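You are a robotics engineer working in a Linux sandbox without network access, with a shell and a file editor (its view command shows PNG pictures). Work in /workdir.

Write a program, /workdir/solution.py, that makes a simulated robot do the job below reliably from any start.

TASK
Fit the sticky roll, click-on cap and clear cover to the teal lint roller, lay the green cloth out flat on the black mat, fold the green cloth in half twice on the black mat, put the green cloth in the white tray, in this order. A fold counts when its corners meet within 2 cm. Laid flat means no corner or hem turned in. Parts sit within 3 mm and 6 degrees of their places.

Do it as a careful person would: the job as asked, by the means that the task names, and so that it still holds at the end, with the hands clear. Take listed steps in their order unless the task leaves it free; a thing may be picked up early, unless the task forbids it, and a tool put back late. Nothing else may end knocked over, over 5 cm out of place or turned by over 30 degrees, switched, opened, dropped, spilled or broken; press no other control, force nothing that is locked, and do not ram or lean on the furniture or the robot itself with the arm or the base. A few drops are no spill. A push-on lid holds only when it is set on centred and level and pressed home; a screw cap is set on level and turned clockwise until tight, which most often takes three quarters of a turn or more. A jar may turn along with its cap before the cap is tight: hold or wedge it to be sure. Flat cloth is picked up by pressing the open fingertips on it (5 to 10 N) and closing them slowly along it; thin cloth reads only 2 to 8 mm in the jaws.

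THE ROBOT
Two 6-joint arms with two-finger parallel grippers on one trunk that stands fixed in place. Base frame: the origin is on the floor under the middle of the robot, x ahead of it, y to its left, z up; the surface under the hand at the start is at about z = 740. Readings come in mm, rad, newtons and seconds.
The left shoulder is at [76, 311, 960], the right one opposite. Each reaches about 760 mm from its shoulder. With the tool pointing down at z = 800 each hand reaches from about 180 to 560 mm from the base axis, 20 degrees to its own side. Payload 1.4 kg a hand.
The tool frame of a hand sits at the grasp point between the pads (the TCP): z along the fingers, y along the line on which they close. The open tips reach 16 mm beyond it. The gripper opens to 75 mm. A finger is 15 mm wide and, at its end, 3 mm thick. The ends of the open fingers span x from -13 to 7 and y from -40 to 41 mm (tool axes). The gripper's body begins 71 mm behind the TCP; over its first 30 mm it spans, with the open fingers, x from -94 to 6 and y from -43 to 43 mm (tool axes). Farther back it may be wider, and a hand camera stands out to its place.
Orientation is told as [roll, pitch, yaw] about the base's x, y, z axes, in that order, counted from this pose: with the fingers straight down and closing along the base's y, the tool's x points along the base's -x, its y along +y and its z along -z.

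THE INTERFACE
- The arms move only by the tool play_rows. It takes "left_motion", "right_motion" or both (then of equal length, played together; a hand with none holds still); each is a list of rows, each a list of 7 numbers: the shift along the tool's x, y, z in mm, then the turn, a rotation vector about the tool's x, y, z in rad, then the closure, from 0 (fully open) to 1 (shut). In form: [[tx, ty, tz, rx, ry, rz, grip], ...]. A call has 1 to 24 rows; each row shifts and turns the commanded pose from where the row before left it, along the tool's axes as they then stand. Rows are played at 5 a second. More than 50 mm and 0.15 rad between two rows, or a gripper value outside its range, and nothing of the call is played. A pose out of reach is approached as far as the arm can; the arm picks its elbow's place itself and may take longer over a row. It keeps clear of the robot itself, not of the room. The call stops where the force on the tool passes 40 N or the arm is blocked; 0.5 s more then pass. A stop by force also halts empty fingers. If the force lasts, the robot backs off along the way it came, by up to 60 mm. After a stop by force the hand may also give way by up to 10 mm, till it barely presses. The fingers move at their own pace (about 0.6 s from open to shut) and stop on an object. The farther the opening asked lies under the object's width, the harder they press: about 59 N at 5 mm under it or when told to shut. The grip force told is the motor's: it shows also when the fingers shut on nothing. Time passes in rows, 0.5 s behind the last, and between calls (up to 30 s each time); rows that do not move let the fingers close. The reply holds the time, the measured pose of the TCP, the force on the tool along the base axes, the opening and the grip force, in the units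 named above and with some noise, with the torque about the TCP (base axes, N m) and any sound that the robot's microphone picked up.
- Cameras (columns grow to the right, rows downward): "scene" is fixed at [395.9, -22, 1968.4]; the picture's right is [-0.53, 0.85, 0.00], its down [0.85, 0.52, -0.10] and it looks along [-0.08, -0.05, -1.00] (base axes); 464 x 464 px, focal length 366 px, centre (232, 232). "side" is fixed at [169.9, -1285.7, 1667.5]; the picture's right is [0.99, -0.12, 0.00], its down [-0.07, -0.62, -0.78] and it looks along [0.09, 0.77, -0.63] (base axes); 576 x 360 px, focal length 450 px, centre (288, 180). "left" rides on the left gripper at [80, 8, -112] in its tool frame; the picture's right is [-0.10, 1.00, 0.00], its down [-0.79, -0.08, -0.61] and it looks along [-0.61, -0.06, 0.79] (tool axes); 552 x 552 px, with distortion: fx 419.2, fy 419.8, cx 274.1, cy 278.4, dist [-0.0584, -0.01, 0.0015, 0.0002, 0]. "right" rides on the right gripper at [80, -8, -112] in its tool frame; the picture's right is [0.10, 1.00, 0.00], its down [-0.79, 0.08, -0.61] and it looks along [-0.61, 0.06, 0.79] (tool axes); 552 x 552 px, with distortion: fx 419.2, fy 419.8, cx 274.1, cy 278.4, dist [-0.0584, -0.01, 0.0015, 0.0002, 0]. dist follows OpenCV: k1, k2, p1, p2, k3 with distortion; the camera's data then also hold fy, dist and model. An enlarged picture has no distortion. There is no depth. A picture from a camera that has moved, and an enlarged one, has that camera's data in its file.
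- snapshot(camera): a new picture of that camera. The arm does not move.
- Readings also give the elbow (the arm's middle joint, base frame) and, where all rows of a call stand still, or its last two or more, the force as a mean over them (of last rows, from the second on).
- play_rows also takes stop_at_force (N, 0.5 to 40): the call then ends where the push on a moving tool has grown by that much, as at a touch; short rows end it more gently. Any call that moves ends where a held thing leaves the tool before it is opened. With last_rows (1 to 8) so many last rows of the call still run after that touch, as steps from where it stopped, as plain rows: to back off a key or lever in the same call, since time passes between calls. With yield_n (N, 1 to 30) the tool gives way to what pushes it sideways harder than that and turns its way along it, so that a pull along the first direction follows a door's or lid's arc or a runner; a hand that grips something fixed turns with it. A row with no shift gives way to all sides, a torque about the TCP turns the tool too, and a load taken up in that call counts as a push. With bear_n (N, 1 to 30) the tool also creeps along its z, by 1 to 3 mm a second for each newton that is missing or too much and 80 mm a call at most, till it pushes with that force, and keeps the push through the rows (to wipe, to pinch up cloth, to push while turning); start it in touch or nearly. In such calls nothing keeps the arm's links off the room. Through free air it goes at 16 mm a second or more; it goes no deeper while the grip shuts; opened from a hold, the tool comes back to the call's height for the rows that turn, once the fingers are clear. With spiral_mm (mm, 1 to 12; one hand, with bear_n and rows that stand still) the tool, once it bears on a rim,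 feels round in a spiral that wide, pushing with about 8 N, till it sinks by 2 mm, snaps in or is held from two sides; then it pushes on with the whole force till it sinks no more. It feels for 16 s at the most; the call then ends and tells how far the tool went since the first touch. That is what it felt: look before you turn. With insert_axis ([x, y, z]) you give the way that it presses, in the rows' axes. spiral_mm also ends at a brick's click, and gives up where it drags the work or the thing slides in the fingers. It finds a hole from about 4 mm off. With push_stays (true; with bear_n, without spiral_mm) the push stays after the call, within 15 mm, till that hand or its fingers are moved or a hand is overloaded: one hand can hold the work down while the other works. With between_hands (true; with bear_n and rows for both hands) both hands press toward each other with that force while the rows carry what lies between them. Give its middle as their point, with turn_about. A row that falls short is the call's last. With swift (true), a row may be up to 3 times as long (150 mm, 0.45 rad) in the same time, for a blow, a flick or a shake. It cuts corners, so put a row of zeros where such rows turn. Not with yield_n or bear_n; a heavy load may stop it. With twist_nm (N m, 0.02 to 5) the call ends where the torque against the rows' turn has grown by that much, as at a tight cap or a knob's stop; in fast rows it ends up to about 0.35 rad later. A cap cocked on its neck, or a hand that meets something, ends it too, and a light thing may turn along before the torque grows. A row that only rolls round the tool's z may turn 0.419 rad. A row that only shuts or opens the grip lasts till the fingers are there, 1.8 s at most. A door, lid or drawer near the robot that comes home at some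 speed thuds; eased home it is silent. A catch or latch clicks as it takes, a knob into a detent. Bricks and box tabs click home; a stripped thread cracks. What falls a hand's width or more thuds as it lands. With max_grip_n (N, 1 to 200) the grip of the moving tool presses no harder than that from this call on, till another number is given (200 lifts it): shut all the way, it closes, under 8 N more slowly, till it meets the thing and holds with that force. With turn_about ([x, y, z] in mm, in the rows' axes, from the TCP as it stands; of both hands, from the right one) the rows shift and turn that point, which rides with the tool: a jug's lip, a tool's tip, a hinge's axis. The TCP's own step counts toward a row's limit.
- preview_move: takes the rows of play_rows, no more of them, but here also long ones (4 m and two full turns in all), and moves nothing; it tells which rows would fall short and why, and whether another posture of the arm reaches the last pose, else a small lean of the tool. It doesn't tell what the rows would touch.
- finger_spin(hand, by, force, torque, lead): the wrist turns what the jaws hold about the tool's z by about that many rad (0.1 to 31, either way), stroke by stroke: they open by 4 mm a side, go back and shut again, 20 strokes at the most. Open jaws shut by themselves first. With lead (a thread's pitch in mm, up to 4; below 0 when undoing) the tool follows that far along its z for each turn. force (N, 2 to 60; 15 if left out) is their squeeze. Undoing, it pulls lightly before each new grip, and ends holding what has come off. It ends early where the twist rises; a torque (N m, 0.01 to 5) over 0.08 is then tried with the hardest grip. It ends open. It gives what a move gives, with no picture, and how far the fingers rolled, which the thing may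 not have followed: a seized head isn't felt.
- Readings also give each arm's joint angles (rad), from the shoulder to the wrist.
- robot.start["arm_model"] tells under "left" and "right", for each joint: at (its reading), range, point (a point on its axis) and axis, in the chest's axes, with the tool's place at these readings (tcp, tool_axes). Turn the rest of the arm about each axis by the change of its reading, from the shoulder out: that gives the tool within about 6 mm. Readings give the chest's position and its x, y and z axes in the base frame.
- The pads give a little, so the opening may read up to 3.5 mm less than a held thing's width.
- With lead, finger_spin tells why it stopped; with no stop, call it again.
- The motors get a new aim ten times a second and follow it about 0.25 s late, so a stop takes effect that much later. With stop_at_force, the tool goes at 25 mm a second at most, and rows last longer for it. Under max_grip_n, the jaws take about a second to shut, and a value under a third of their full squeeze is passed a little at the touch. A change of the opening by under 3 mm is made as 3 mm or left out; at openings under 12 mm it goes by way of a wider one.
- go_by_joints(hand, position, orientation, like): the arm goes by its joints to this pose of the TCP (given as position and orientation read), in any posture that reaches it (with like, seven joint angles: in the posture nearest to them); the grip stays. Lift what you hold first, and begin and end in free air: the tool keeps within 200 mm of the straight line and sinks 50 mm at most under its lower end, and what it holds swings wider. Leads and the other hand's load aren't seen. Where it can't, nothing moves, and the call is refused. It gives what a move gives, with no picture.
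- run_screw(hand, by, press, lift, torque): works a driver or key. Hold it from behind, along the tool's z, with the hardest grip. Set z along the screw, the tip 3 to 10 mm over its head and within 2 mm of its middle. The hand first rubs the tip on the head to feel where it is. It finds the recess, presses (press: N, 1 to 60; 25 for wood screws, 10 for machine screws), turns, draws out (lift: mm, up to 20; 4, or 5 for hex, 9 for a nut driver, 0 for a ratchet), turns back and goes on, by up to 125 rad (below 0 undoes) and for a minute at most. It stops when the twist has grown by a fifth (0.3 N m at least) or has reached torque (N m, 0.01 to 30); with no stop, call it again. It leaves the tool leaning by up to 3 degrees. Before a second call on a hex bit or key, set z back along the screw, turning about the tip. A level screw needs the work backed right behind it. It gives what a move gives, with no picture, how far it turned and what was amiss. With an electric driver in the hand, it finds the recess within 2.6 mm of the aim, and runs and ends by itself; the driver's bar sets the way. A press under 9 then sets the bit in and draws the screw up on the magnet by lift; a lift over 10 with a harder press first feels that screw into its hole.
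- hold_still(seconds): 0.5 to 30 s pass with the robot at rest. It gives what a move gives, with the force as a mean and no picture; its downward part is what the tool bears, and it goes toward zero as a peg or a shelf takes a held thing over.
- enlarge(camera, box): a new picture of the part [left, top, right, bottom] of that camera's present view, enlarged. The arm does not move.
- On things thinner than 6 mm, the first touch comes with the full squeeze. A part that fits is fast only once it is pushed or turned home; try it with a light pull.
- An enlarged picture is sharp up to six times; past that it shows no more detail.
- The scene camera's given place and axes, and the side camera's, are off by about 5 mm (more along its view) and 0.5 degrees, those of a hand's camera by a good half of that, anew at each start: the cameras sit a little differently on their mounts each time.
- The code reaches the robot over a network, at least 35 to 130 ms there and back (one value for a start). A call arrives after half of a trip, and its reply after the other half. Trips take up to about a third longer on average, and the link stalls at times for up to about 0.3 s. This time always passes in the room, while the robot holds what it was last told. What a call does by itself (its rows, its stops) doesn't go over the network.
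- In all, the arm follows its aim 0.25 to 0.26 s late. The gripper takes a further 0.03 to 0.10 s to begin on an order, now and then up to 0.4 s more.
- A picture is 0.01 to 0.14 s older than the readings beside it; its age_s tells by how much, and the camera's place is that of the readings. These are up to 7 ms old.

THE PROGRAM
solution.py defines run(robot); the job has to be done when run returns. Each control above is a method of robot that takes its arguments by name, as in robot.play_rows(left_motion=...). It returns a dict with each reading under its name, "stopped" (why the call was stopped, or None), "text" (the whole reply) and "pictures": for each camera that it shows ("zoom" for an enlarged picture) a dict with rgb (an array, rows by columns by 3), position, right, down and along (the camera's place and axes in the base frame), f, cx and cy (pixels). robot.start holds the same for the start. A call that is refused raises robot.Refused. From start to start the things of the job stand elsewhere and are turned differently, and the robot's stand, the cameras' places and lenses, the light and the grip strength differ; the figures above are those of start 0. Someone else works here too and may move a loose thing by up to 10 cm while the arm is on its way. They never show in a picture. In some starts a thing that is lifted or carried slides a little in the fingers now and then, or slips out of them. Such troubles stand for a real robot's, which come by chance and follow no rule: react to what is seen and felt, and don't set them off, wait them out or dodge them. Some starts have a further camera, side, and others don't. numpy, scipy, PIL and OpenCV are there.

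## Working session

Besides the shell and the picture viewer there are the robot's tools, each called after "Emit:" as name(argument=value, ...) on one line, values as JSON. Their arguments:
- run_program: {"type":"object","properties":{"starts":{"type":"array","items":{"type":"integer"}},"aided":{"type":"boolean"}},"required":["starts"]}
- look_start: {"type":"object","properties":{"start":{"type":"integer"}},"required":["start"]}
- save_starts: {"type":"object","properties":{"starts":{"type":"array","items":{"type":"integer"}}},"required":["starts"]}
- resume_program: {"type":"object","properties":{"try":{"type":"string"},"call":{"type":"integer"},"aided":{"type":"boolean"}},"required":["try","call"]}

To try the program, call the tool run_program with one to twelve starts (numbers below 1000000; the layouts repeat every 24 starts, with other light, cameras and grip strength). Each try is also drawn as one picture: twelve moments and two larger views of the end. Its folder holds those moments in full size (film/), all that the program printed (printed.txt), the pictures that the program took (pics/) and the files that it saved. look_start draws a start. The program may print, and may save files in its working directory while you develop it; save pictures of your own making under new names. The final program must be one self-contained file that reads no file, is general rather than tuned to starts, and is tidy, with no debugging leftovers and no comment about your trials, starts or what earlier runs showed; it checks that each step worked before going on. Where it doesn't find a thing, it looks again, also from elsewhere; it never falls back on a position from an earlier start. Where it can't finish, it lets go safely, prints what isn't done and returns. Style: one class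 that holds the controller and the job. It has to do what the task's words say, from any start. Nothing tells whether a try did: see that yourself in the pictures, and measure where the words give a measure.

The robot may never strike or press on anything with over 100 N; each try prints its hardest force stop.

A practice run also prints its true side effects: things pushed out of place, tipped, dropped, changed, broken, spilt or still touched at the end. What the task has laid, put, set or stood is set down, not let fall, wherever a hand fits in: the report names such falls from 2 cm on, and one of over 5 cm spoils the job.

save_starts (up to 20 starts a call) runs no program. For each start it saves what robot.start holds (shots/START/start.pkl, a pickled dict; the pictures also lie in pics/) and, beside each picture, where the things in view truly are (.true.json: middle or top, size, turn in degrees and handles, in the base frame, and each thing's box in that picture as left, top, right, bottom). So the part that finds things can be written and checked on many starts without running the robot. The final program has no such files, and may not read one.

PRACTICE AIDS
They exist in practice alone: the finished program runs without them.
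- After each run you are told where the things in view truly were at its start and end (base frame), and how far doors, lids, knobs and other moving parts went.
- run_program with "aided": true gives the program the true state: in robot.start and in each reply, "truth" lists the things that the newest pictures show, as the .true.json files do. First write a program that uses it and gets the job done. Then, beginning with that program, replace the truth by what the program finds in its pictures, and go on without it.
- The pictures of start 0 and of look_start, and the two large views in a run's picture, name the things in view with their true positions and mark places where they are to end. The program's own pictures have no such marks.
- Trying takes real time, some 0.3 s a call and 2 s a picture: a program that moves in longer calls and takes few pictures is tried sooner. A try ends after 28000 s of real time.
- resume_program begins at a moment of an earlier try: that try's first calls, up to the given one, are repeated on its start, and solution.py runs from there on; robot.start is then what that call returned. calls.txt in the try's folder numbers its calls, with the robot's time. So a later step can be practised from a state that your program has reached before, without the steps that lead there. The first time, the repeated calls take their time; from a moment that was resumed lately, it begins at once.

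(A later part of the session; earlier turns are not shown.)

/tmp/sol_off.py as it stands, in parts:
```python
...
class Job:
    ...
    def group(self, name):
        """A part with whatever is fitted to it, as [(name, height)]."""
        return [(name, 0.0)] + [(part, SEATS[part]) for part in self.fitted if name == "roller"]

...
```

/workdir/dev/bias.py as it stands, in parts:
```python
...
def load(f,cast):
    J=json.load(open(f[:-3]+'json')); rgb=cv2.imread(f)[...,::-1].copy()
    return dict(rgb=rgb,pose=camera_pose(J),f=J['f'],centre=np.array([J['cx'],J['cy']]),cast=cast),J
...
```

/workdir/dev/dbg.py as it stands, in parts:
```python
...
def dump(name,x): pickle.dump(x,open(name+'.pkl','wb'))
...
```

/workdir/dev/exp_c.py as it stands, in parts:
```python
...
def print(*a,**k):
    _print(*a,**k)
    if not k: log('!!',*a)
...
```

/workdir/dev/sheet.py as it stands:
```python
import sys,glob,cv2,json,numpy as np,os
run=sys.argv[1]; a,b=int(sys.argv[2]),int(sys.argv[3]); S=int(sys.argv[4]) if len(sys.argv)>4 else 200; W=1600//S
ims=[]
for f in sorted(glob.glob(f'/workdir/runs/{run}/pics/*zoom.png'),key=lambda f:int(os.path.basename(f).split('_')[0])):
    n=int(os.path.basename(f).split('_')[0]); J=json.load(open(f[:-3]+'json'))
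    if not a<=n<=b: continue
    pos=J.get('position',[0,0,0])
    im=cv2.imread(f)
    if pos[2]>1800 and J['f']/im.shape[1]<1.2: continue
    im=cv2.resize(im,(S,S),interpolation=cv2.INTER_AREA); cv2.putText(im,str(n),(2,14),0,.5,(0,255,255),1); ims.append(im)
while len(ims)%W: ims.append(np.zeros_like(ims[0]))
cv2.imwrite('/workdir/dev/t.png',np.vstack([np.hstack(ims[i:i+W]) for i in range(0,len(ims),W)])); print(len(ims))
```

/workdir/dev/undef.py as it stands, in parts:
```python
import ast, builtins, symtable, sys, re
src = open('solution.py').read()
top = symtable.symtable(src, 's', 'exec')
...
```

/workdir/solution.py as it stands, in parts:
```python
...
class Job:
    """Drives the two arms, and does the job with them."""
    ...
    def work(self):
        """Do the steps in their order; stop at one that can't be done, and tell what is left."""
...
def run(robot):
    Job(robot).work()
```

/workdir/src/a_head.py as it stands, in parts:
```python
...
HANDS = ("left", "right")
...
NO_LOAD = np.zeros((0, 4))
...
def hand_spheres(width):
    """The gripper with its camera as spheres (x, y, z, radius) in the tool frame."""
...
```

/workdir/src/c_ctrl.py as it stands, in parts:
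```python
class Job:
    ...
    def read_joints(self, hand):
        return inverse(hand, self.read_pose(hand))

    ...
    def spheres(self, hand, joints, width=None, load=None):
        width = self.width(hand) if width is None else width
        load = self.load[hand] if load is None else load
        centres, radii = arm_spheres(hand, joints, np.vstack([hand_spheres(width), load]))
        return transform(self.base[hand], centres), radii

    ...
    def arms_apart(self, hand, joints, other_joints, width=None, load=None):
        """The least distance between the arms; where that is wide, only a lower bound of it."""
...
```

```bash
cd /workdir && python3 dev/bias.py 101_start312 102_start316 102_start317 102_start318 102_start334 102_start335; python3 dev/sheet.py 102_start335 200 560 200; sed -n 60,300p src/c_ctrl.py
```

```text
101_start312
    345 F1  [323. 150. 314. 155.] 5 [[-2, 5], [8, -3], [-2, 7]] =14 [[-1, 4], [1, 3], [0, 2]] =2
    371 F2     [159. 155. 153. 157.] 3 [[-1, 4], [1, 2], [0, 10]] =7
    407 F2     [162. 151. 159. 159.] 6 [[2, 0], [5, -3], [1, 4]] =8
102_start316
    334 F1  [315. 155. 317. 152.] 5 [[1, -2], [2, -3], [-1, 5]] =8 [[0, 3], [2, 1], [1, 1]] =3
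    357 F2     [161. 159. 154. 160.] 5 [[3, 4], [5, 2], [1, 11]] =9
    393 F2     [155. 158. 161. 158.] 7 [[-1, 6], [6, -4], [-1, 4]] =12
    395 TR     [154. 158. 159. 157.] 7 [[-2, 5], [5, -6], [-2, 2]] =12
102_start317
    364 F1  [324. 158. 319. 159.] 5 [[-3, 10], [3, 2], [-3, 7]] =10 [[-3, 8], [3, 0], [-2, 0]] =10
    389 F2     [162. 164. 157. 161.] 7 [[-2, 12], [7, 2], [6, 5]] =14
    500 F1  [325. 161. 318. 159.] 6 [[0, 2], [1, 0], [1, 8]] =8 [[0, 7], [7, 2], [10, 2]] =11
    523 F2     [159. 158. 159. 163.] 4 [[-3, 5], [3, 0], [3, 9]] =9
    558 F2     [144. 149. 163. 167.] 9 [[-3, 4], [0, 0], [-2, 2]] =5
    560 TR     [143. 147. 161. 166.] 9 [[-5, 1], [-1, -3], [-3, 4]] =7
102_start318
    290 F1  [315. 156. 312. 165.] 5 [[5, -2], [7, -4], [22, 6]] =18 [[4, 5], [5, 3], [19, 2]] =15
    310 F1  [313. 174. 318. 163.] 8 [[-9, 0], [-7, -3], [-9, -1]] =3 [[-3, 8], [-1, 6], [-4, 4]] =4
    356 F1  [321. 154. 317. 153.] 5 [[4, -3], [6, -4], [-2, 10]] =16 [[5, 2], [6, 1], [6, 0]] =2
    364 F1  [321. 154. 317. 153.] 5 [[4, -3], [6, -4], [-1, 10]] =16 [[5, 2], [7, 0], [6, 0]] =2
    383 F1  [314. 151. 316. 152.] 9 [[-3, 9], [14, -3], [-4, 9]] =21 [[-1, 3], [1, 1], [-2, 0]] =3
    403 F1  [317. 167. 321. 164.] 9 [[-6, 2], [-5, 1], [-7, 0]] =3 [[-6, 9], [-4, 8], [-7, 8]] =3
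    448 F1  [317. 153. 318. 151.] 4 [[2, -2], [4, -4], [1, 4]] =9 [[1, 2], [2, 0], [0, 0]] =2
    473 F2     [159. 158. 153. 156.] 5 [[4, 3], [5, 2], [3, 13]] =11
    508 F2     [169. 155. 159. 154.] 8 [[1, 15], [10, 0], [2, 12]] =17
    510 TR     [168. 155. 158. 155.] 8 [[1, 14], [10, -1], [2, 11]] =17
102_start334
    352 F1  [320. 157. 322. 156.] 4 [[-4, 1], [2, -5], [-3, 1]] =8 [[-2, 10], [4, 2], [3, 1]] =11
    378 F2     [163. 156. 155. 162.] 3 [[1, 3], [2, 2], [4, 12]] =10
    413 F2     [155. 148. 162. 160.] 6 [[-1, -1], [1, -2], [0, 3]] =6
    415 TR     [154. 147. 161. 159.] 5 [[-2, -2], [-1, -3], [-2, 1]] =5
102_start335
    453 F1  [317. 157. 316. 157.] 6 [[-6, 4], [0, -1], [-4, 7]] =9 [[-3, 8], [-2, 7], [7, 1]] =13
    474 F1  [314. 176. 322. 170.] 8 [[-5, 1], [-2, -3], [-4, -2]] =5 [[-3, 7], [-3, 6], [-2, 4]] =3
    535 F1  [318. 157. 317. 157.] 8 [[-2, -1], [0, -2], [0, 5]] =8 [[0, 10], [8, 5], [7, 3]] =9
    559 F2     [158. 156. 152. 161.] 6 [[-2, 8], [6, 2], [-1, 7]] =10
    595 F2     [156. 155. 155. 161.] 7 [[-2, 9], [8, -2], [-1, 8]] =15
    597 TR     [156. 153. 154. 160.] 6 [[-4, 9], [6, -3], [-2, 7]] =16
32
        return self.reading[hand + "_gripper_width"]

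    # ------------------------------------------------------------ motion

    def play(self, aims, grips=None, **options):
        """Send the motors through the given joint aims. Returns why the robot stopped, or None."""
        paths = {hand: np.vstack([self.aim[hand], path]) for hand, path in aims.items()}
        sizes = [self.row_sizes(hand, path, 47.0, 0.14) for hand, path in paths.items()]
        cuts = np.ceil(np.max(sizes, axis=0) + 1e-6).astype(int)
        times = np.concatenate([[0.0]] + [i + np.arange(1, n + 1) / n for i, n in enumerate(cuts)])
        rows = {}
        for hand, path in paths.items():
            closure = np.append(self.grip[hand], np.broadcast_to((grips or {}).get(hand, self.grip[hand]), len(cuts)))
            paths[hand] = np.column_stack([np.interp(times, np.arange(len(path)), column)
                                           for column in np.column_stack([path, closure]).T])
            poses = forward(hand, paths[hand][:, :6])
            steps = np.linalg.inv(poses[:-1]) @ poses[1:]
            rows[hand] = np.column_stack([steps[:, :3, 3], Rotation.from_matrix(steps[:, :3, :3]).as_rotvec(),
                                          paths[hand][1:, 6]])
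        for chunk in np.array_split(np.arange(len(times) - 1), (len(times) + 22) // 24):
            motions = {hand + "_motion": rows[hand][chunk].tolist() for hand in rows}
            try:
                self.reading = self.robot.play_rows(**motions, **options)
            except self.robot.Refused as refusal:
                raise Trouble("a move was refused: %s" % refusal) from refusal
            for hand, path in paths.items():
                self.aim[hand], self.grip[hand] = path[chunk[-1] + 1, :6], float(path[chunk[-1] + 1, 6])
            stopped = self.reading["stopped"] or ("out of reach" in self.reading["text"] and "out of reach")
            if stopped:
                for hand in paths:
                    self.take_up(hand)
                return stopped
        return None

    @staticmethod
    def row_sizes(hand, path, shift, rotation):
        """The size of each step of a joint path, in units of the given shift or rotation."""
        poses = forward(hand, path)
        steps = np.linalg.inv(poses[:-1]) @ poses[1:]
        return np.maximum(np.linalg.norm(steps[:, :3, 3], axis=1) / shift,
                          Rotation.from_matrix(steps[:, :3, :3]).magnitude() / rotation)

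    def take_up(self, hand):
        """Aim the motors where the arm stands, so that the aim is known again."""
        aim = self.read_joints(hand)
        try:
            self.reading = self.robot.go_by_joints(hand=hand, position=list(self.reading[hand + "_position"]),
                                                   orientation=list(self.reading[hand + "_orientation"]))
        except self.robot.Refused:
            pass
        self.aim[hand], self.heading[hand] = aim, np.zeros(6)
        self.goal[hand] = self.true_joints(hand)

    def motor_aims(self, hand, path, push=None):
        """Aims that take the soft joints through true angles, pushing with a force at the TCP."""
        aims = path - self.joint_error[hand] - sag(hand, path)
        for aim, step in zip(aims, np.diff(np.vstack([self.goal[hand], path]), axis=0)):
            self.heading[hand] = np.clip(self.heading[hand] + step / deg(0.15), -1, 1)
            aim += (FRICTION_LAG + MOTOR_PLAY) * self.heading[hand]
        self.goal[hand] = path[-1]
        if push is not None:
            aims += np.sum(jacobian(hand, path) * np.asarray(push)[..., None, :], axis=-1) / STIFFNESS
        return aims

    def follow(self, paths, speed=220.0, ease=2, grips=None, **options):
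        """Move along joint paths with equally many points, easing in and out over some rows."""
        paths = {hand: np.vstack([self.goal[hand], path]) for hand, path in paths.items()}
        sizes = [self.row_sizes(hand, path, 0.2 * speed, min(0.13, speed / 900)) for hand, path in paths.items()]
        way = np.append(0.0, np.cumsum(np.max(sizes, axis=0) + 1e-6))
        count = int(np.ceil(way[-1])) + ease
        pace = np.minimum(np.minimum(np.arange(1, count + 1) / ease, np.arange(count, 0, -1) / (ease + 1)), 1.0)
        stations = np.cumsum(pace) / pace.sum() * way[-1]
        aims = {}
        for hand, path in paths.items():
            aims[hand] = self.motor_aims(hand, np.column_stack([np.interp(stations, way, c) for c in path.T]))
        return self.play(aims, grips, **options)

    def line_path(self, hand, poses, start=None, count=12):
        """Joint angles along straight lines through the given poses."""
        corners = [self.goal_pose(hand) if start is None else start] + list(poses)
        fractions = np.linspace(0, 1, count + 1)[1:]
        return self.joints_for(hand, np.concatenate([blend(a, b, fractions) for a, b in zip(corners, corners[1:])]))

    def glide(self, hand, *poses, speed=120.0, **options):
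        """Move one hand along straight lines."""
        path = self.line_path(hand, poses)
        if self.joint_room(path).min() < -0.06:
            raise Trouble("a place is out of reach")
        return self.follow({hand: path}, speed, **options)

    def step(self, hand, pose):
        """Move one hand a short way, in a single row."""
        return self.play({hand: self.motor_aims(hand, self.joints_for(hand, pose[None]))})

    def push_down(self, hand, forces):
        """Push down where the hand stands, with one force after the other."""
        path = np.tile(self.goal[hand], (len(forces), 1))
        return self.play({hand: self.motor_aims(hand, path, -np.outer(forces, UP))})

    def settle(self, hand, pose, tolerance):
        """Make up for what friction leaves the hand short of a pose."""
        for _ in range(3):
            miss = pose[:3, 3] - self.pose(hand)[:3, 3]
            if not tolerance < np.linalg.norm(miss) < 8.0:
                return
            self.step(hand, shifted(self.goal_pose(hand), 0.8 * miss))

    def set_grip(self, hand, width, rows=3, **options):
        closures = np.linspace(self.grip[hand], 1.0 - width / OPENING, rows + 1)[1:]
        return self.play({hand: [self.aim[hand]] * rows}, {hand: closures}, **options)

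    # ------------------------------------------------------------ planning

    @staticmethod
    def joint_room(joints):
        return np.minimum(joints - JOINT_LOW, JOINT_HIGH - joints).min(axis=-1)

    def spheres(self, hand, joints, width=None, load=None):
        width = self.width(hand) if width is None else width
        load = self.load[hand] if load is None else load
        centres, radii = arm_spheres(hand, joints, np.vstack([hand_spheres(width), load]))
        return transform(self.base[hand], centres), radii

    def clearance(self, hand, joints, ignore=(), width=None, load=None):
        """The least distance of arm, gripper and load from the room, up to 60 mm, for each set of joint angles."""
        centres, radii = self.spheres(hand, joints, width, load)
        x, y, z = np.moveaxis(centres, -1, 0)
        gaps = [np.maximum(np.maximum(x - 165.0, z - 895.0), np.abs(y) - 440.0), np.hypot(x + 90.0, y) - 70.0]
        gaps.append(z - TABLE + 30.0 * (radii < 10.0) * ("table" in ignore))
        if self.mat is not None:
            beyond_mat = self.mat[0] + MAT_SIZE[0] / 2 + 25.0 + 0.6 * (z - TABLE) - x
            gaps.append(np.maximum(0.85 * beyond_mat, np.abs(y - self.mat[1]) - MAT_SIZE[1] / 2 + 20.0))
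            gaps += [self.mat[0] + TABLE_HIGH[0] - x, self.mat[1] + TABLE_HIGH[1] - y]
        least = np.min(gaps, axis=0)
        for columns in (np.array(columns) for name, columns in self.obstacles.items() if name not in ignore):
            middle, spread = columns[:, :2].mean(axis=0), np.ptp(columns[:, :2], axis=0).max() + columns[:, 2].max()
            near = np.maximum(z - columns[:, 3].max(), np.hypot(x - middle[0], y - middle[1]) - spread) < radii + 60.0
            aside, above = cdist(centres[near][:, :2], columns[:, :2]) - columns[:, 2], z[near][:, None] - columns[:, 3]
            gap = np.where((aside > 0) & (above > 0), np.sqrt(aside ** 2 + above ** 2), np.maximum(aside, above))
            least[near] = np.minimum(least[near], gap.min(axis=1))
        least = np.minimum(least - radii, 60.0).min(axis=-1)
        if "arm" in ignore:
            return least
        return np.minimum(least, self.arms_apart(hand, joints, self.goal[OTHER[hand]], width, load))

    def arms_apart(self, hand, joints, other_joints, width=None, load=None):
        """The least distance between the arms; where that is wide, only a lower bound of it."""
        centres, radii = self.spheres(hand, joints, width, load)
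        others, other_radii = self.spheres(OTHER[hand], other_joints, width)
        lane = (np.min(SIDE[hand] * centres[..., 1] - radii, axis=-1)
                - np.max(SIDE[hand] * others[..., 1] + other_radii, axis=-1))
        if np.all(lane > 70.0):
            return lane
        squares = (np.sum(centres ** 2, axis=-1)[..., None] + np.sum(others ** 2, axis=-1)[..., None, :]
                   - 2 * centres @ np.swapaxes(others, -1, -2))
        return np.min(np.sqrt(np.maximum(squares, 0)) - radii[:, None] - other_radii, axis=(-1, -2))

    def route(self, hand, goal, margin, ignore):
        """A short joint path to the goal that keeps clear of everything, and low if the hand is loaded."""
        start = self.goal[hand]
        ends = self.clearance(hand, np.array([start, goal]), ignore)

        def clear(paths):
            near = [gap - 3.0 + 60.0 * np.abs(paths - end).max(axis=-1) for gap, end in zip(ends, (start, goal))]
            return np.all(self.clearance(hand, paths, ignore) >= np.minimum(margin, np.min(near, axis=0)), axis=0)

        def through(*corners):
            return np.vstack([np.linspace(a, b, int(np.abs((b - a) * [6, 6, 5, 3, 2, 2]).max() * 6) + 3)
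                              for a, b in zip(corners, corners[1:])])

        def stops(end, other, spread):
            """Postures that can be reached straight from one end."""
            on_way = end + np.outer(self.random.choice([0.0, 0.0, 0.25, 0.5], 50), other - end)
            shifts = spread * self.random.uniform([-100, -100, 0], [100, 100, 70], (50, 3))
            joints = np.vstack([inverse(hand, shifted(forward(hand, on_way), shifts)),
                                inverse(hand, shifted(forward(hand, end), np.outer([25, 50, 110, 180], UP))),
                                end + np.outer([0.2, 0.4, 0.6], [0, -1, 0, 0.4, 0, 0]),
                                end + self.random.normal(size=(15, 6)) * [0.25, 0.35, 0.3, 0.4, 0.3, 0.5]])
            joints = joints[self.joint_room(joints) > 0]
            return np.vstack([end, joints[clear(np.linspace(end, joints, 6)[1:])]])

        if clear(through(start, goal)):
            return through(start, goal)
        for spread in (1.0, 1.5, 2.0, 2.0, 3.0):
            pairs = itertools.product(stops(start, goal, spread), stops(goal, start, spread))
            ways = np.array([[start, *pair, goal] for pair in pairs])
            costs = np.linalg.norm(np.diff(ways, axis=1) * [3, 3, 2, 1, 1, 0.7], axis=2).sum(axis=1)
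            costs += bool(len(self.load[hand])) * forward(hand, ways)[..., 2, 3].max(axis=1) / 40.0
            for batch in np.array_split(ways[np.argsort(costs)[:360]], 6):
                for corners in batch[clear(np.linspace(batch[:, 1], batch[:, 2], 9)[1:-1])][:8]:
                    if clear(through(*corners)):
                        return through(*corners)
        raise Trouble("no clear way for the %s arm" % hand)

    def travel(self, hand, pose, margin=25.0, ignore=(), speed=220.0):
        """Take a hand to a pose through free air."""
        stopped = self.follow({hand: self.route(hand, self.joints_for(hand, pose), margin, ignore)}, speed)
        if stopped:
            raise Trouble("the %s arm was stopped on its way: %s" % (hand, stopped))

    def travel_together(self, poses, margin=25.0):
        """Take the hands to their poses: both at once where they stay apart, else one after the other."""
        if len(poses) == 2:
            paths = {hand: resampled(self.route(hand, self.joints_for(hand, pose), margin, ("arm",)), 50)
                     for hand, pose in poses.items()}
            apart = self.arms_apart("left", paths["left"], paths["right"])
            if apart.min() > min(margin + 15.0, apart[0] - 2.0, apart[-1] - 2.0):
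                if self.follow(paths):
                    raise Trouble("the arms were stopped on their way")
                return
        for hand, pose in poses.items():
            self.travel(hand, pose, margin)

    @staticmethod
    def park_pose(hand):
        yaw = SIDE[hand] * deg(80)
        return tool_pose(arm_base(hand) + turn(2, yaw) @ [270.0, 0.0, 75.0], yaw, deg(25))

    def park(self, *hands):
        """Take the arms out of the scene camera's view of the table."""
        self.travel_together({hand: self.park_pose(hand) for hand in hands or HANDS
                              if np.abs(self.goal[hand] - self.joints_for(hand, self.park_pose(hand))).max() > 0.1})

    # ------------------------------------------------------------ cameras

    def placed(self, view):
        """The view with its camera's true pose, as far as the errors of arm and mount are known."""
        camera = view["camera"]
        correction = small_pose(self.camera_error[camera])
        if camera not in HANDS:
            return dict(view, pose=view["given"] @ correction)
        tool = self.pose_at(camera, view["joints"] + self.joint_error[camera])
        mount = self.given_mount[camera] @ correction
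        return dict(view, tool=tool, mount=mount, pose=tool @ mount)

    def plain_view(self, camera):
        """The geometry of a camera's whole picture, without taking one."""
        lens = self.lens[camera]
        view = dict(camera=camera, rgb=lens["rgb"], f=lens["f"], centre=np.array([lens["cx"], lens["cy"]]),
                    given=camera_pose(lens), cast=self.cast[camera])
        if camera in HANDS:
```

View /workdir/dev/t.png

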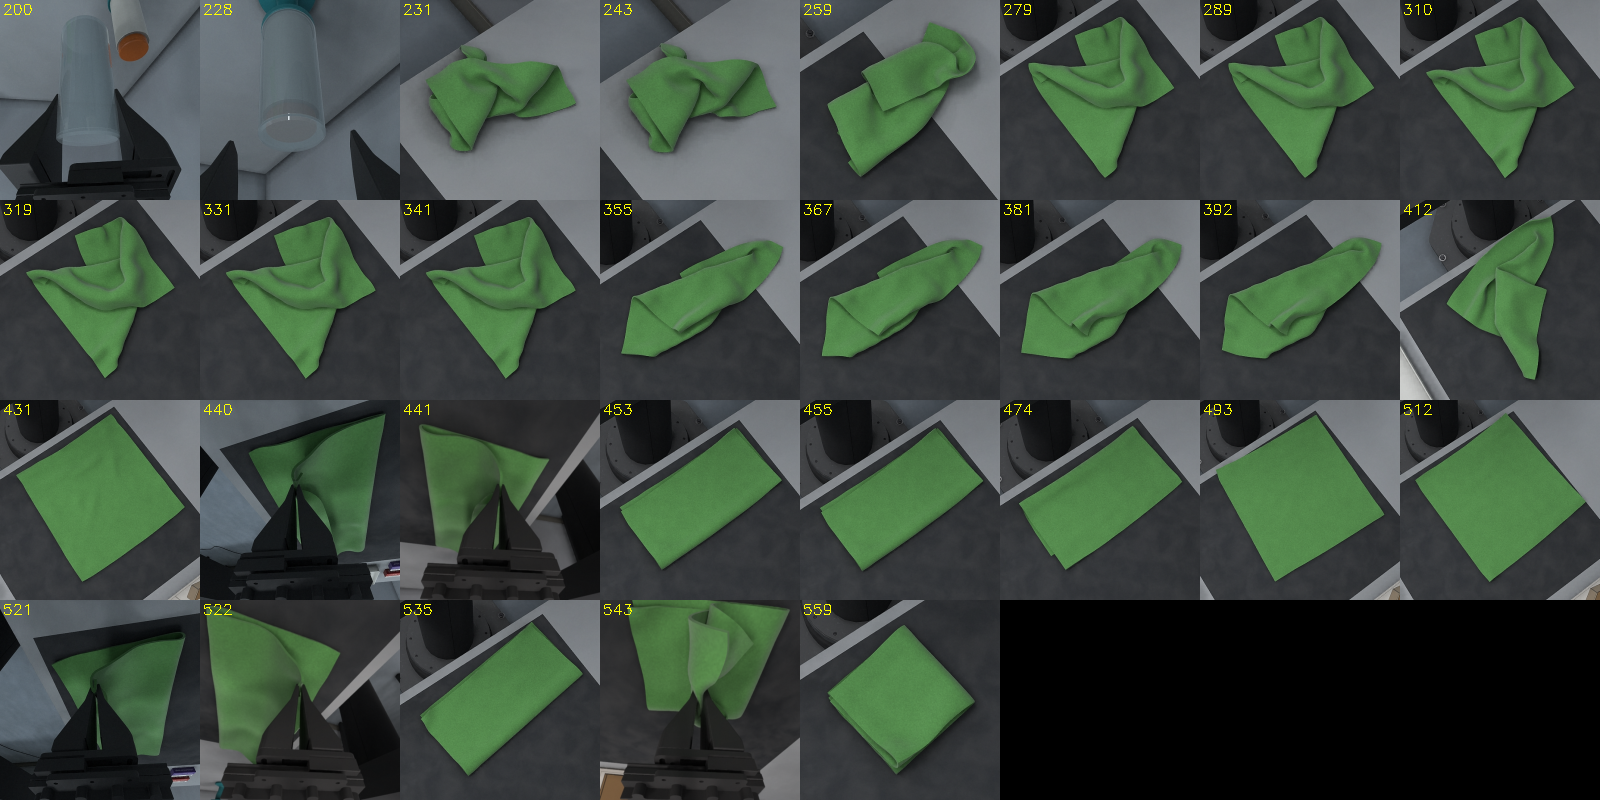

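```bash
cd /workdir && for r in 314 333 335 313 315 318; do echo "== $r: $(grep go_by runs/102_start$r/calls.txt | awk '{print $1}' | tr '\n' ' ')"; done; head -3 runs/102_start314/calls.txt; grep -v "play_rows$\|enlarge$\|go_by_joints$" runs/102_start314/calls.txt | head; grep -h "stopped\|out of reach" runs/0[5-9]*/log.txt | cut -c1-330 | sed 's/^ *#[0-9]* play_rows t=[0-9.]*: //' | sed 's/[0-9.]\+/N/g' | sort | uniq -c | sort -rn | head -30; python3 dev/sheet.py 102_start314 240 470 200
```

```text
== 314: 1 2 304 312 314 315 323 324 629 961 962 1000 1001 
== 333: 1 2 491 737 738 1029 1043 1044 1125 1352 1353 1505 1506 
== 335: 1 2 246 247 260 261 264 274 293 
== 313: 1 2 561 602 734 
== 315: 1 2 192 207 264 421 493 494 747 1024 
== 318: 1 2 317 
1 0.8 s go_by_joints
2 1.6 s go_by_joints
3 5.7 s play_rows
     12 stopped in row N (right hand): the held thing left the tool; the commanded pose is now the measured one
     11 !! Trying again: the cloth could not be carried: stopped in row N (right hand): the held thing left the tool; the commanded pose is now the measured one
      8 stopped in row N (left hand): the held thing left the tool; the commanded pose is now the measured one
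      7 stopped in row N (right hand): the force on the tool passed its limit at N N (the readings are from after the stop); the commanded pose is now the measured one
      7 !! Trying again: the cloth could not be carried: stopped in row N (left hand): the held thing left the tool; the commanded pose is now the measured one
      6 left hand out of reach, approached as far as the arm can: row N (row N: the arm would meet the robot's body; short by N mm and N rad)
      2 right hand out of reach, approached as far as the arm can: row N (row N: the arm would meet the robot's body; short by N mm and N rad)
      2 !! Trying again: the arms were stopped on their way
      1 setup trouble the left arm was stopped on its way: out of reach
      1 setup trouble the cap is out of reach
      1 right hand out of reach, approached as far as the arm can: row N (row N: the arm would meet the other arm; short by N mm and N rad)
      1 left hand out of reach, approached as far as the arm can: row N (row N: the arm would meet the other arm; short by N mm and N rad)
      1 heard: thud | stopped in row N (left hand): the held thing left the tool; the commanded pose is now the measured one
      1 !! Trying again: the tray is out of reach
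16
```

View /workdir/dev/t.png

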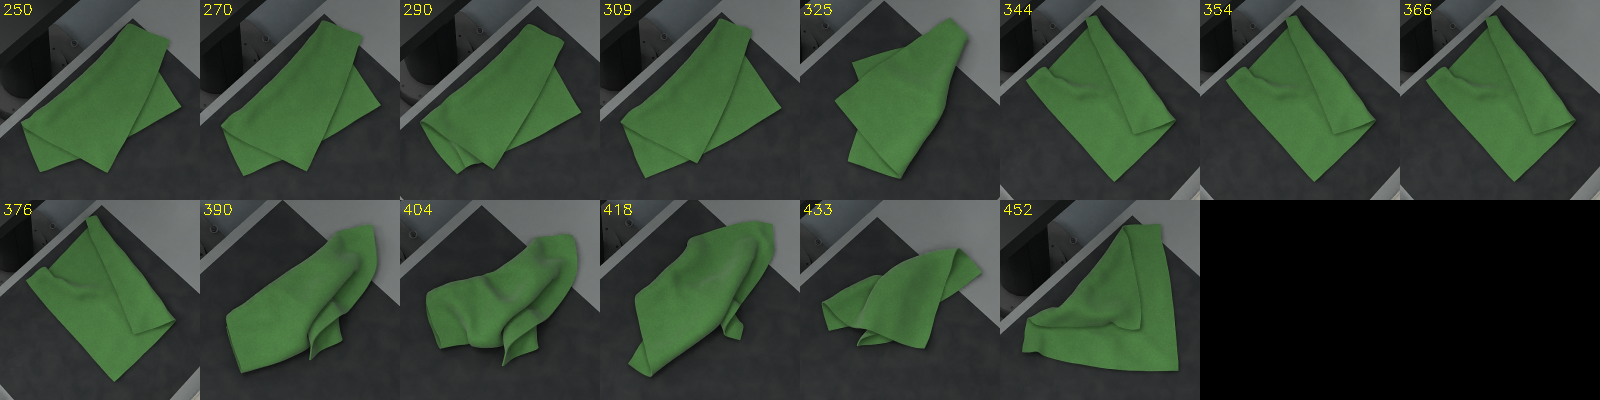

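```bash
cd /workdir && cp dev/final_v3.py solution.py && python3 - <<'EOF'
s=open('solution.py').read()
s=s.replace("    Job(robot).work()","""    print(robot.start['text']); print(robot.start['stopped'])
    import pickle; pickle.dump({k:v for k,v in robot.start.items() if k!='pictures'},open('r.pkl','wb')); robot.snapshot(camera='scene')
    try: robot.snapshot(camera='side')
    except Exception: pass""")
open('solution.py','w').write(s)
EOF
```

```text
(no output)
```

Emit:
resume_program(try="102_start314", call=313)

```text
start 314: the program ran to its end; ended at 567 s after 2 calls; force stops 0; side effects: none; picture: runs/103_start314/film.png
truly, at the start (base frame, mm): teal lint roller middle [486.0, 203.0, 832.0], turned 127.0 degrees; sticky roll middle [593.0, 225.0, 790.0], turned -106.0 degrees; clear cover middle [513.0, 314.0, 800.0], turned -78.0 degrees; click-on cap middle [681.0, 181.0, 746.0], turned -32.0 degrees; green cloth middle [346.0, 246.0, 764.0], its own corners [[261.0, 278.0, 743.0], [341.0, 206.0, 741.0], [277.0, 197.0, 757.0], [433.0, 372.0, 745.0]], 22% lying open; black mat top [475.0, -105.0, 740.0], turned -90.0 degrees; cloth tray top [385.0, -485.0, 744.0], turned -90.0 degrees
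truly, at the end (base frame, mm): teal lint roller middle [415.0, 535.0, 832.0], turned 174.0 degrees; sticky roll middle [415.0, 535.0, 864.0], turned -65.0 degrees; clear cover middle [417.0, 536.0, 874.0], turned -43.0 degrees; green cloth middle [427.0, -23.0, 745.0], its own corners [[540.0, -50.0, 745.0], [257.0, 74.0, 760.0], [268.0, -142.0, 742.0], [582.0, -160.0, 742.0]], 72% lying open; black mat top [475.0, -105.0, 740.0], turned -90.0 degrees; cloth tray top [385.0, -485.0, 744.0], turned -90.0 degrees; upholstery soap pack middle [570.0, -395.0, 749.0], turned 0.0 degrees; mailer leaflet middle [824.0, -105.0, 873.0], turned -90.0 degrees; chair glide pack middle [570.0, -480.0, 749.0], turned 0.0 degrees; white tray middle [385.0, -485.0, 752.0], turned -90.0 degrees
time: 566.8
left_position: [283.5, -122.6, 802.5]
left_orientation: [0.058, -0.075, 0.346]
left_force: [-0.2, -1.4, 0.2]
left_moment: [-0.01, -0.01, 0.0]
left_gripper_width: 39.6
left_grip_force: 0.1
left_joint angles: [1.023, 1.042, 0.0, 0.96, 1.18, 1.655, 1.374]
left_elbow: [189.0, 88.0, 1092.9]
left hand out of reach, approached as far as the arm can: row 1 (row 1: the arm would meet the other arm; short by 15.0 mm and 0.0 rad)
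right_position: [573.7, -164.9, 805.6]
right_orientation: [0.068, -0.494, 1.456]
right_force: [-5.0, -0.1, -0.6]
right_moment: [0.01, -0.04, 0.0]
right_gripper_width: 40.4
right_grip_force: 0.0
right_joint angles: [0.18, 1.251, 0.0, 0.545, 1.264, 1.079, -1.274]
right_elbow: [326.0, -252.0, 1042.9]
right hand out of reach, approached as far as the arm can: row 1 (row 1: the arm would meet the other arm; short by 20.0 mm and 0.052 rad)
left joints allow a turn about the tool's z of: [0.0, -0.524]
right joints allow a turn about the tool's z of: [0.0, -0.698]
chest position: [0.0, 0.1, 960.0]
chest axes: [[1.0, 0.0, 0.0], [0.0, 1.0, 0.0], [0.0, 0.0, 1.0]]
None
```

Emit:
resume_program(try="102_start335", call=245)

```text
start 335: the program ran to its end; ended at 397 s after 2 calls; force stops 0; side effects: none; picture: runs/104_start335/film.png
truly, at the start (base frame, mm): teal lint roller middle [520.0, 164.0, 832.0], turned 179.0 degrees; sticky roll middle [571.0, 309.0, 790.0], turned 5.0 degrees; clear cover middle [745.0, 131.0, 800.0], turned 163.0 degrees; click-on cap middle [568.0, 239.0, 746.0], turned 3.0 degrees; green cloth middle [377.0, 240.0, 762.0], its own corners [[288.0, 275.0, 742.0], [375.0, 197.0, 742.0], [309.0, 183.0, 761.0], [475.0, 364.0, 745.0]], 23% lying open; black mat top [525.0, -155.0, 740.0], turned -90.0 degrees; cloth tray top [435.0, -535.0, 744.0], turned -90.0 degrees
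truly, at the end (base frame, mm): teal lint roller middle [440.0, 531.0, 832.0], turned -133.0 degrees; sticky roll middle [440.0, 531.0, 864.0], turned 39.0 degrees; clear cover middle [440.0, 532.0, 874.0], turned -163.0 degrees; click-on cap middle [440.0, 531.0, 921.0], turned 44.0 degrees; green cloth middle [435.0, -69.0, 752.0], its own corners [[582.0, -176.0, 750.0], [320.0, -61.0, 744.0], [519.0, 36.0, 742.0], [364.0, -173.0, 745.0]], 45% lying open; black mat top [525.0, -155.0, 740.0], turned -90.0 degrees; cloth tray top [435.0, -535.0, 744.0], turned -90.0 degrees; upholstery soap pack middle [620.0, -445.0, 749.0], turned 0.0 degrees; mailer leaflet middle [874.0, -155.0, 873.0], turned -90.0 degrees; chair glide pack middle [620.0, -530.0, 749.0], turned 0.0 degrees; white tray middle [435.0, -535.0, 752.0], turned -90.0 degrees
time: 396.8
left_position: [390.9, -179.0, 805.0]
left_orientation: [-0.103, -0.674, 0.297]
left_force: [-2.6, 4.7, -1.1]
left_moment: [-0.02, -0.02, -0.01]
left_gripper_width: 40.0
left_grip_force: 0.1
left_joint angles: [1.077, 1.323, 0.0, 0.457, 1.082, 2.199, 1.246]
left_elbow: [191.0, 57.0, 1025.2]
right_position: [561.6, -172.6, 807.5]
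right_orientation: [-0.005, -0.41, 1.355]
right_force: [-0.9, -0.8, 1.1]
right_moment: [0.0, 0.04, -0.03]
right_gripper_width: 39.7
right_grip_force: 0.1
right_joint angles: [0.204, 1.019, 0.0, 0.984, 0.958, 1.201, -1.115]
right_elbow: [300.0, -250.2, 1098.1]
right hand out of reach, approached as far as the arm can: row 15 (row 15: the arm would meet the other arm; short by 10.0 mm and 0.035 rad)
left joints allow a turn about the tool's z of: [0.0, -0.698]
right joints allow a turn about the tool's z of: [0.0, -0.873]
chest position: [-0.1, -0.2, 959.8]
chest axes: [[1.0, 0.0, 0.0], [0.0, 1.0, 0.0], [0.0, 0.0, 1.0]]
None
```

```bash
cd /workdir && cat > dev/apart.py <<'EOF'
import sys,pickle,numpy as np
sys.path.insert(0,'/workdir/dev'); from final_v3 import *
for r in ('103_start314','104_start335'):
    j=Job.__new__(Job); j.reading=pickle.load(open(f'runs/{r}/r.pkl','rb')); j.base={h:np.eye(4) for h in HANDS}; j.load={h:NO_LOAD for h in HANDS}
    q={h:j.read_joints(h) for h in HANDS}; print(r,j.arms_apart('left',q['left'],q['right']))
    a,ra=j.spheres('left',q['left']); b,rb=j.spheres('right',q['right']); D=cdist(a,b)-ra[:,None]-rb; n=len(hand_spheres(40))
    for k in np.argsort(D.ravel())[:6]:
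        i,m=np.unravel_index(k,D.shape); print('  ',round(D[i,m]), 'L',hand_spheres(40)[i] if i<n else ('link',i-n),'R',hand_spheres(40)[m] if m<n else ('link',m-n))
EOF
python3 dev/apart.py
```

```text
103_start314 16.086918056756133
   16 L ('link', np.int64(0)) R ('link', np.int64(2))
   22 L ('link', np.int64(0)) R ('link', np.int64(3))
   34 L ('link', np.int64(1)) R ('link', np.int64(2))
   39 L ('link', np.int64(0)) R ('link', np.int64(4))
   49 L ('link', np.int64(1)) R ('link', np.int64(3))
   53 L [ -44.    0. -185.   35.] R ('link', np.int64(2))
104_start335 14.35839297422082
   14 L ('link', np.int64(1)) R ('link', np.int64(2))
   17 L ('link', np.int64(1)) R ('link', np.int64(3))
   26 L ('link', np.int64(0)) R ('link', np.int64(3))
   28 L ('link', np.int64(0)) R ('link', np.int64(4))
   34 L ('link', np.int64(1)) R ('link', np.int64(4))
   36 L ('link', np.int64(0)) R ('link', np.int64(2))
```

View /workdir/runs/103_start314/film.png

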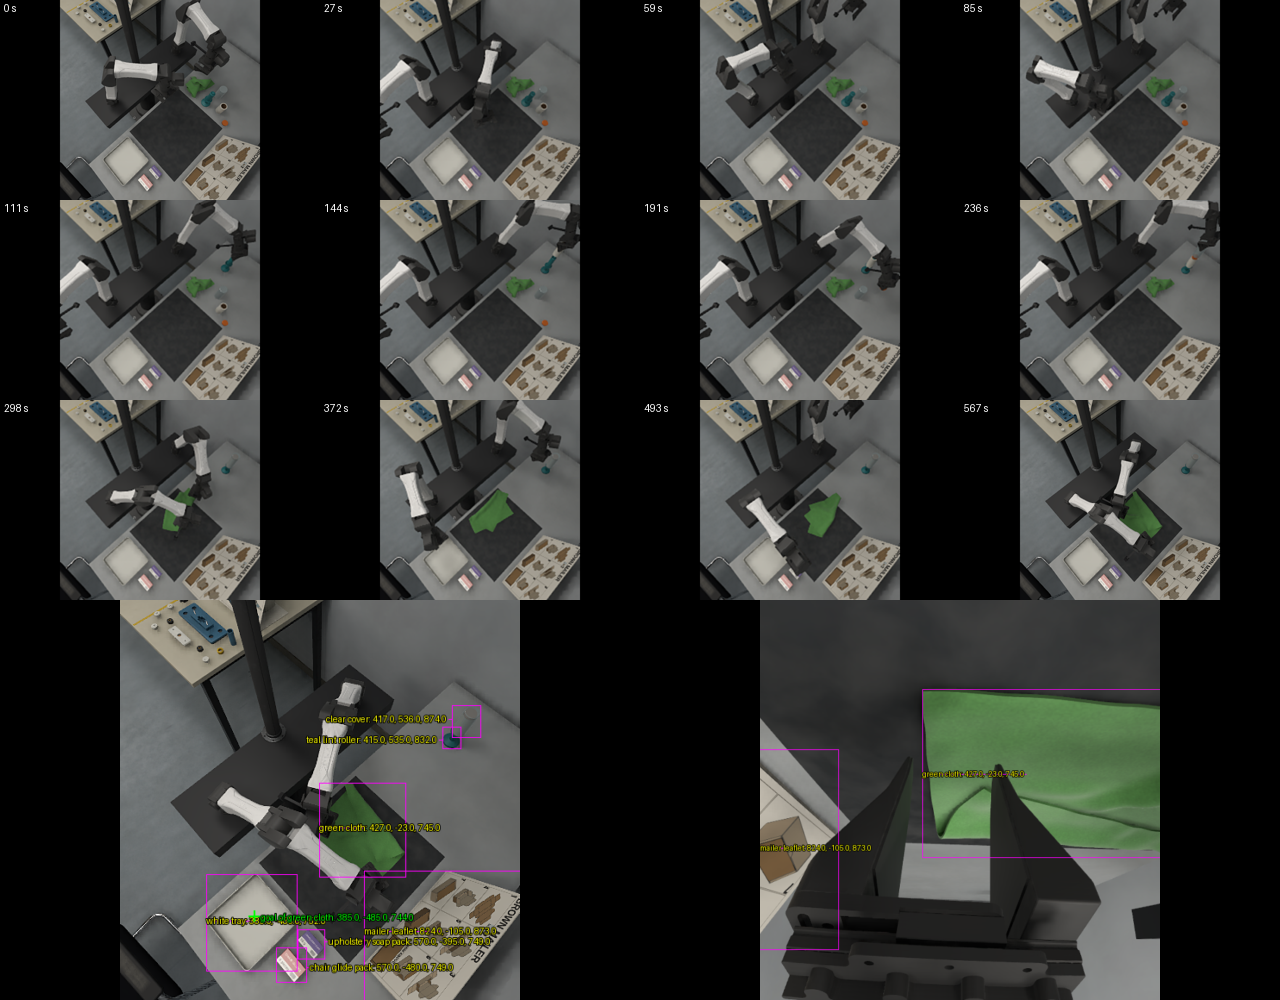

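```bash
cd /workdir && python3 - <<'EOF'
import re,glob,ast,numpy as np
for f in sorted(glob.glob('runs/082*/log.txt')):
    L=open(f).read().split('\n'); st=None
    for i,l in enumerate(L):
        m=re.search(r"pinch \['(\w+)'\]",l)
        if m: st=m.group(1)
        if l.startswith('   gaps') and st=='second_fold':
            see=[x for x in L[:i] if ' SEE ' in x][-1]; c=np.array(ast.literal_eval(re.search(r'(\[\[[-\d, \[\]]+\]\]) open',see).group(1)))
            c=c[np.argsort(c[:,2])]; print(f[9:17],l[8:110].ljust(75),(c[1:,:2]-c[0,:2]).tolist(),re.search(r'sides (\[.*?\])',see).group(1))
EOF
```

```text
start15/ [16.] [[[1, 4], [2, 2], [10, 16], [10, 1], [10, 8]]]                        [[-1, -5], [-11, -5], [1, 2]] [164, 169, 160, 158]
start15/ [12.1] [[[0, 8], [8, 2], [3, 8], [2, 0], [10, 10]]]                         [[7, -5], [9, -5], [5, 1]] [162, 161, 157, 159]
start15/ [8.4] [[[2, 6], [4, 3], [4, 8], [3, 1], [3, 9]]]                            [[2, -4], [5, -5], [4, 1]] [162, 162, 156, 159]
start15/ [9.1] [[[1, 5], [4, 2], [0, 9], [1, 0], [5, 7]]]                            [[4, -2], [4, -3], [2, 5]] [161, 159, 158, 162]
start15/ [11.7] [[[4, 8], [9, 3], [2, 12], [4, 1], [5, 10]]]                         [[4, -5], [-3, 6], [2, -1]] [162, 159, 156, 158]
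start16/ [12.3] [[[-2, 5], [0, 3], [3, 8], [7, 9], [7, 13]]]                         [[-2, 0], [-7, -1], [1, 5]] [162, 161, 160, 161]
start16/ [15.5] [[[-3, 9], [5, 0], [-1, 5], [2, 2], [8, 15]]]                        [[7, -6], [12, -8], [8, 1]] [160, 155, 158, 163]
start16/ [9.9] [[[-3, 10], [2, 1], [-1, 8], [2, 3], [6, 7]]]                         [[1, -3], [5, -6], [3, 2]] [164, 160, 156, 165]
start16/ [8.1] [[[-4, 4], [-1, 1], [3, 7], [1, 0], [3, 7]]]                          [[1, -5], [-2, -2], [7, 3]] [157, 162, 156, 162]
start16/ [16.5] [[[-1, 10], [10, 2], [1, 15], [5, 8], [6, 10]]]                      [[3, 1], [-6, 4], [3, -3]] [165, 169, 158, 163]
start19/ [69.9 69.9] [[[2, 4], [4, 1], [15, 69], [2, 0], [8, 4]], [[2, 4], [4, 1], [15, 69], [2, 0], [8, 4]]] [[2, -4], [14, 90], [6, 62]] [144, 159, 143, 160]
start19/ [11.6] [[[0, 4], [3, 2], [0, 6], [0, 5], [3, 13]]]                          [[-1, 1], [-4, -1], [-1, 4]] [161, 158, 159, 157]
start19/ [10.9] [[[2, 2], [3, 0], [5, 6], [2, 0], [7, 10]]]                          [[0, -4], [6, -4], [5, 2]] [159, 160, 156, 158]
start20/ [16.1] [[[-4, 4], [-3, 2], [1, 5], [0, 1], [9, 13]]]                        [[-3, -3], [3, -4], [5, 0]] [160, 153, 156, 165]
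start20/ [10.] [[[-2, 2], [0, 0], [0, 10], [0, 1], [4, 5]]]                          [[-6, -1], [-6, 2], [-4, 11]] [160, 157, 157, 164]
start20/ [19.] [[[-2, 4], [0, 2], [1, 3], [1, 9], [9, 19]]]                          [[3, -3], [8, -17], [12, -15]] [163, 154, 159, 162]
start20/ [10.4] [[[1, 6], [2, 4], [6, 11], [7, 1], [8, 9]]]                          [[-13, 5], [-4, 1], [-5, 11]] [160, 167, 158, 163]
start20/ [19.4] [[[-1, 13], [6, 2], [1, 9], [8, 0], [16, 18]]]                       [[8, -3], [-2, -4], [-5, 4]] [161, 168, 158, 162]
```

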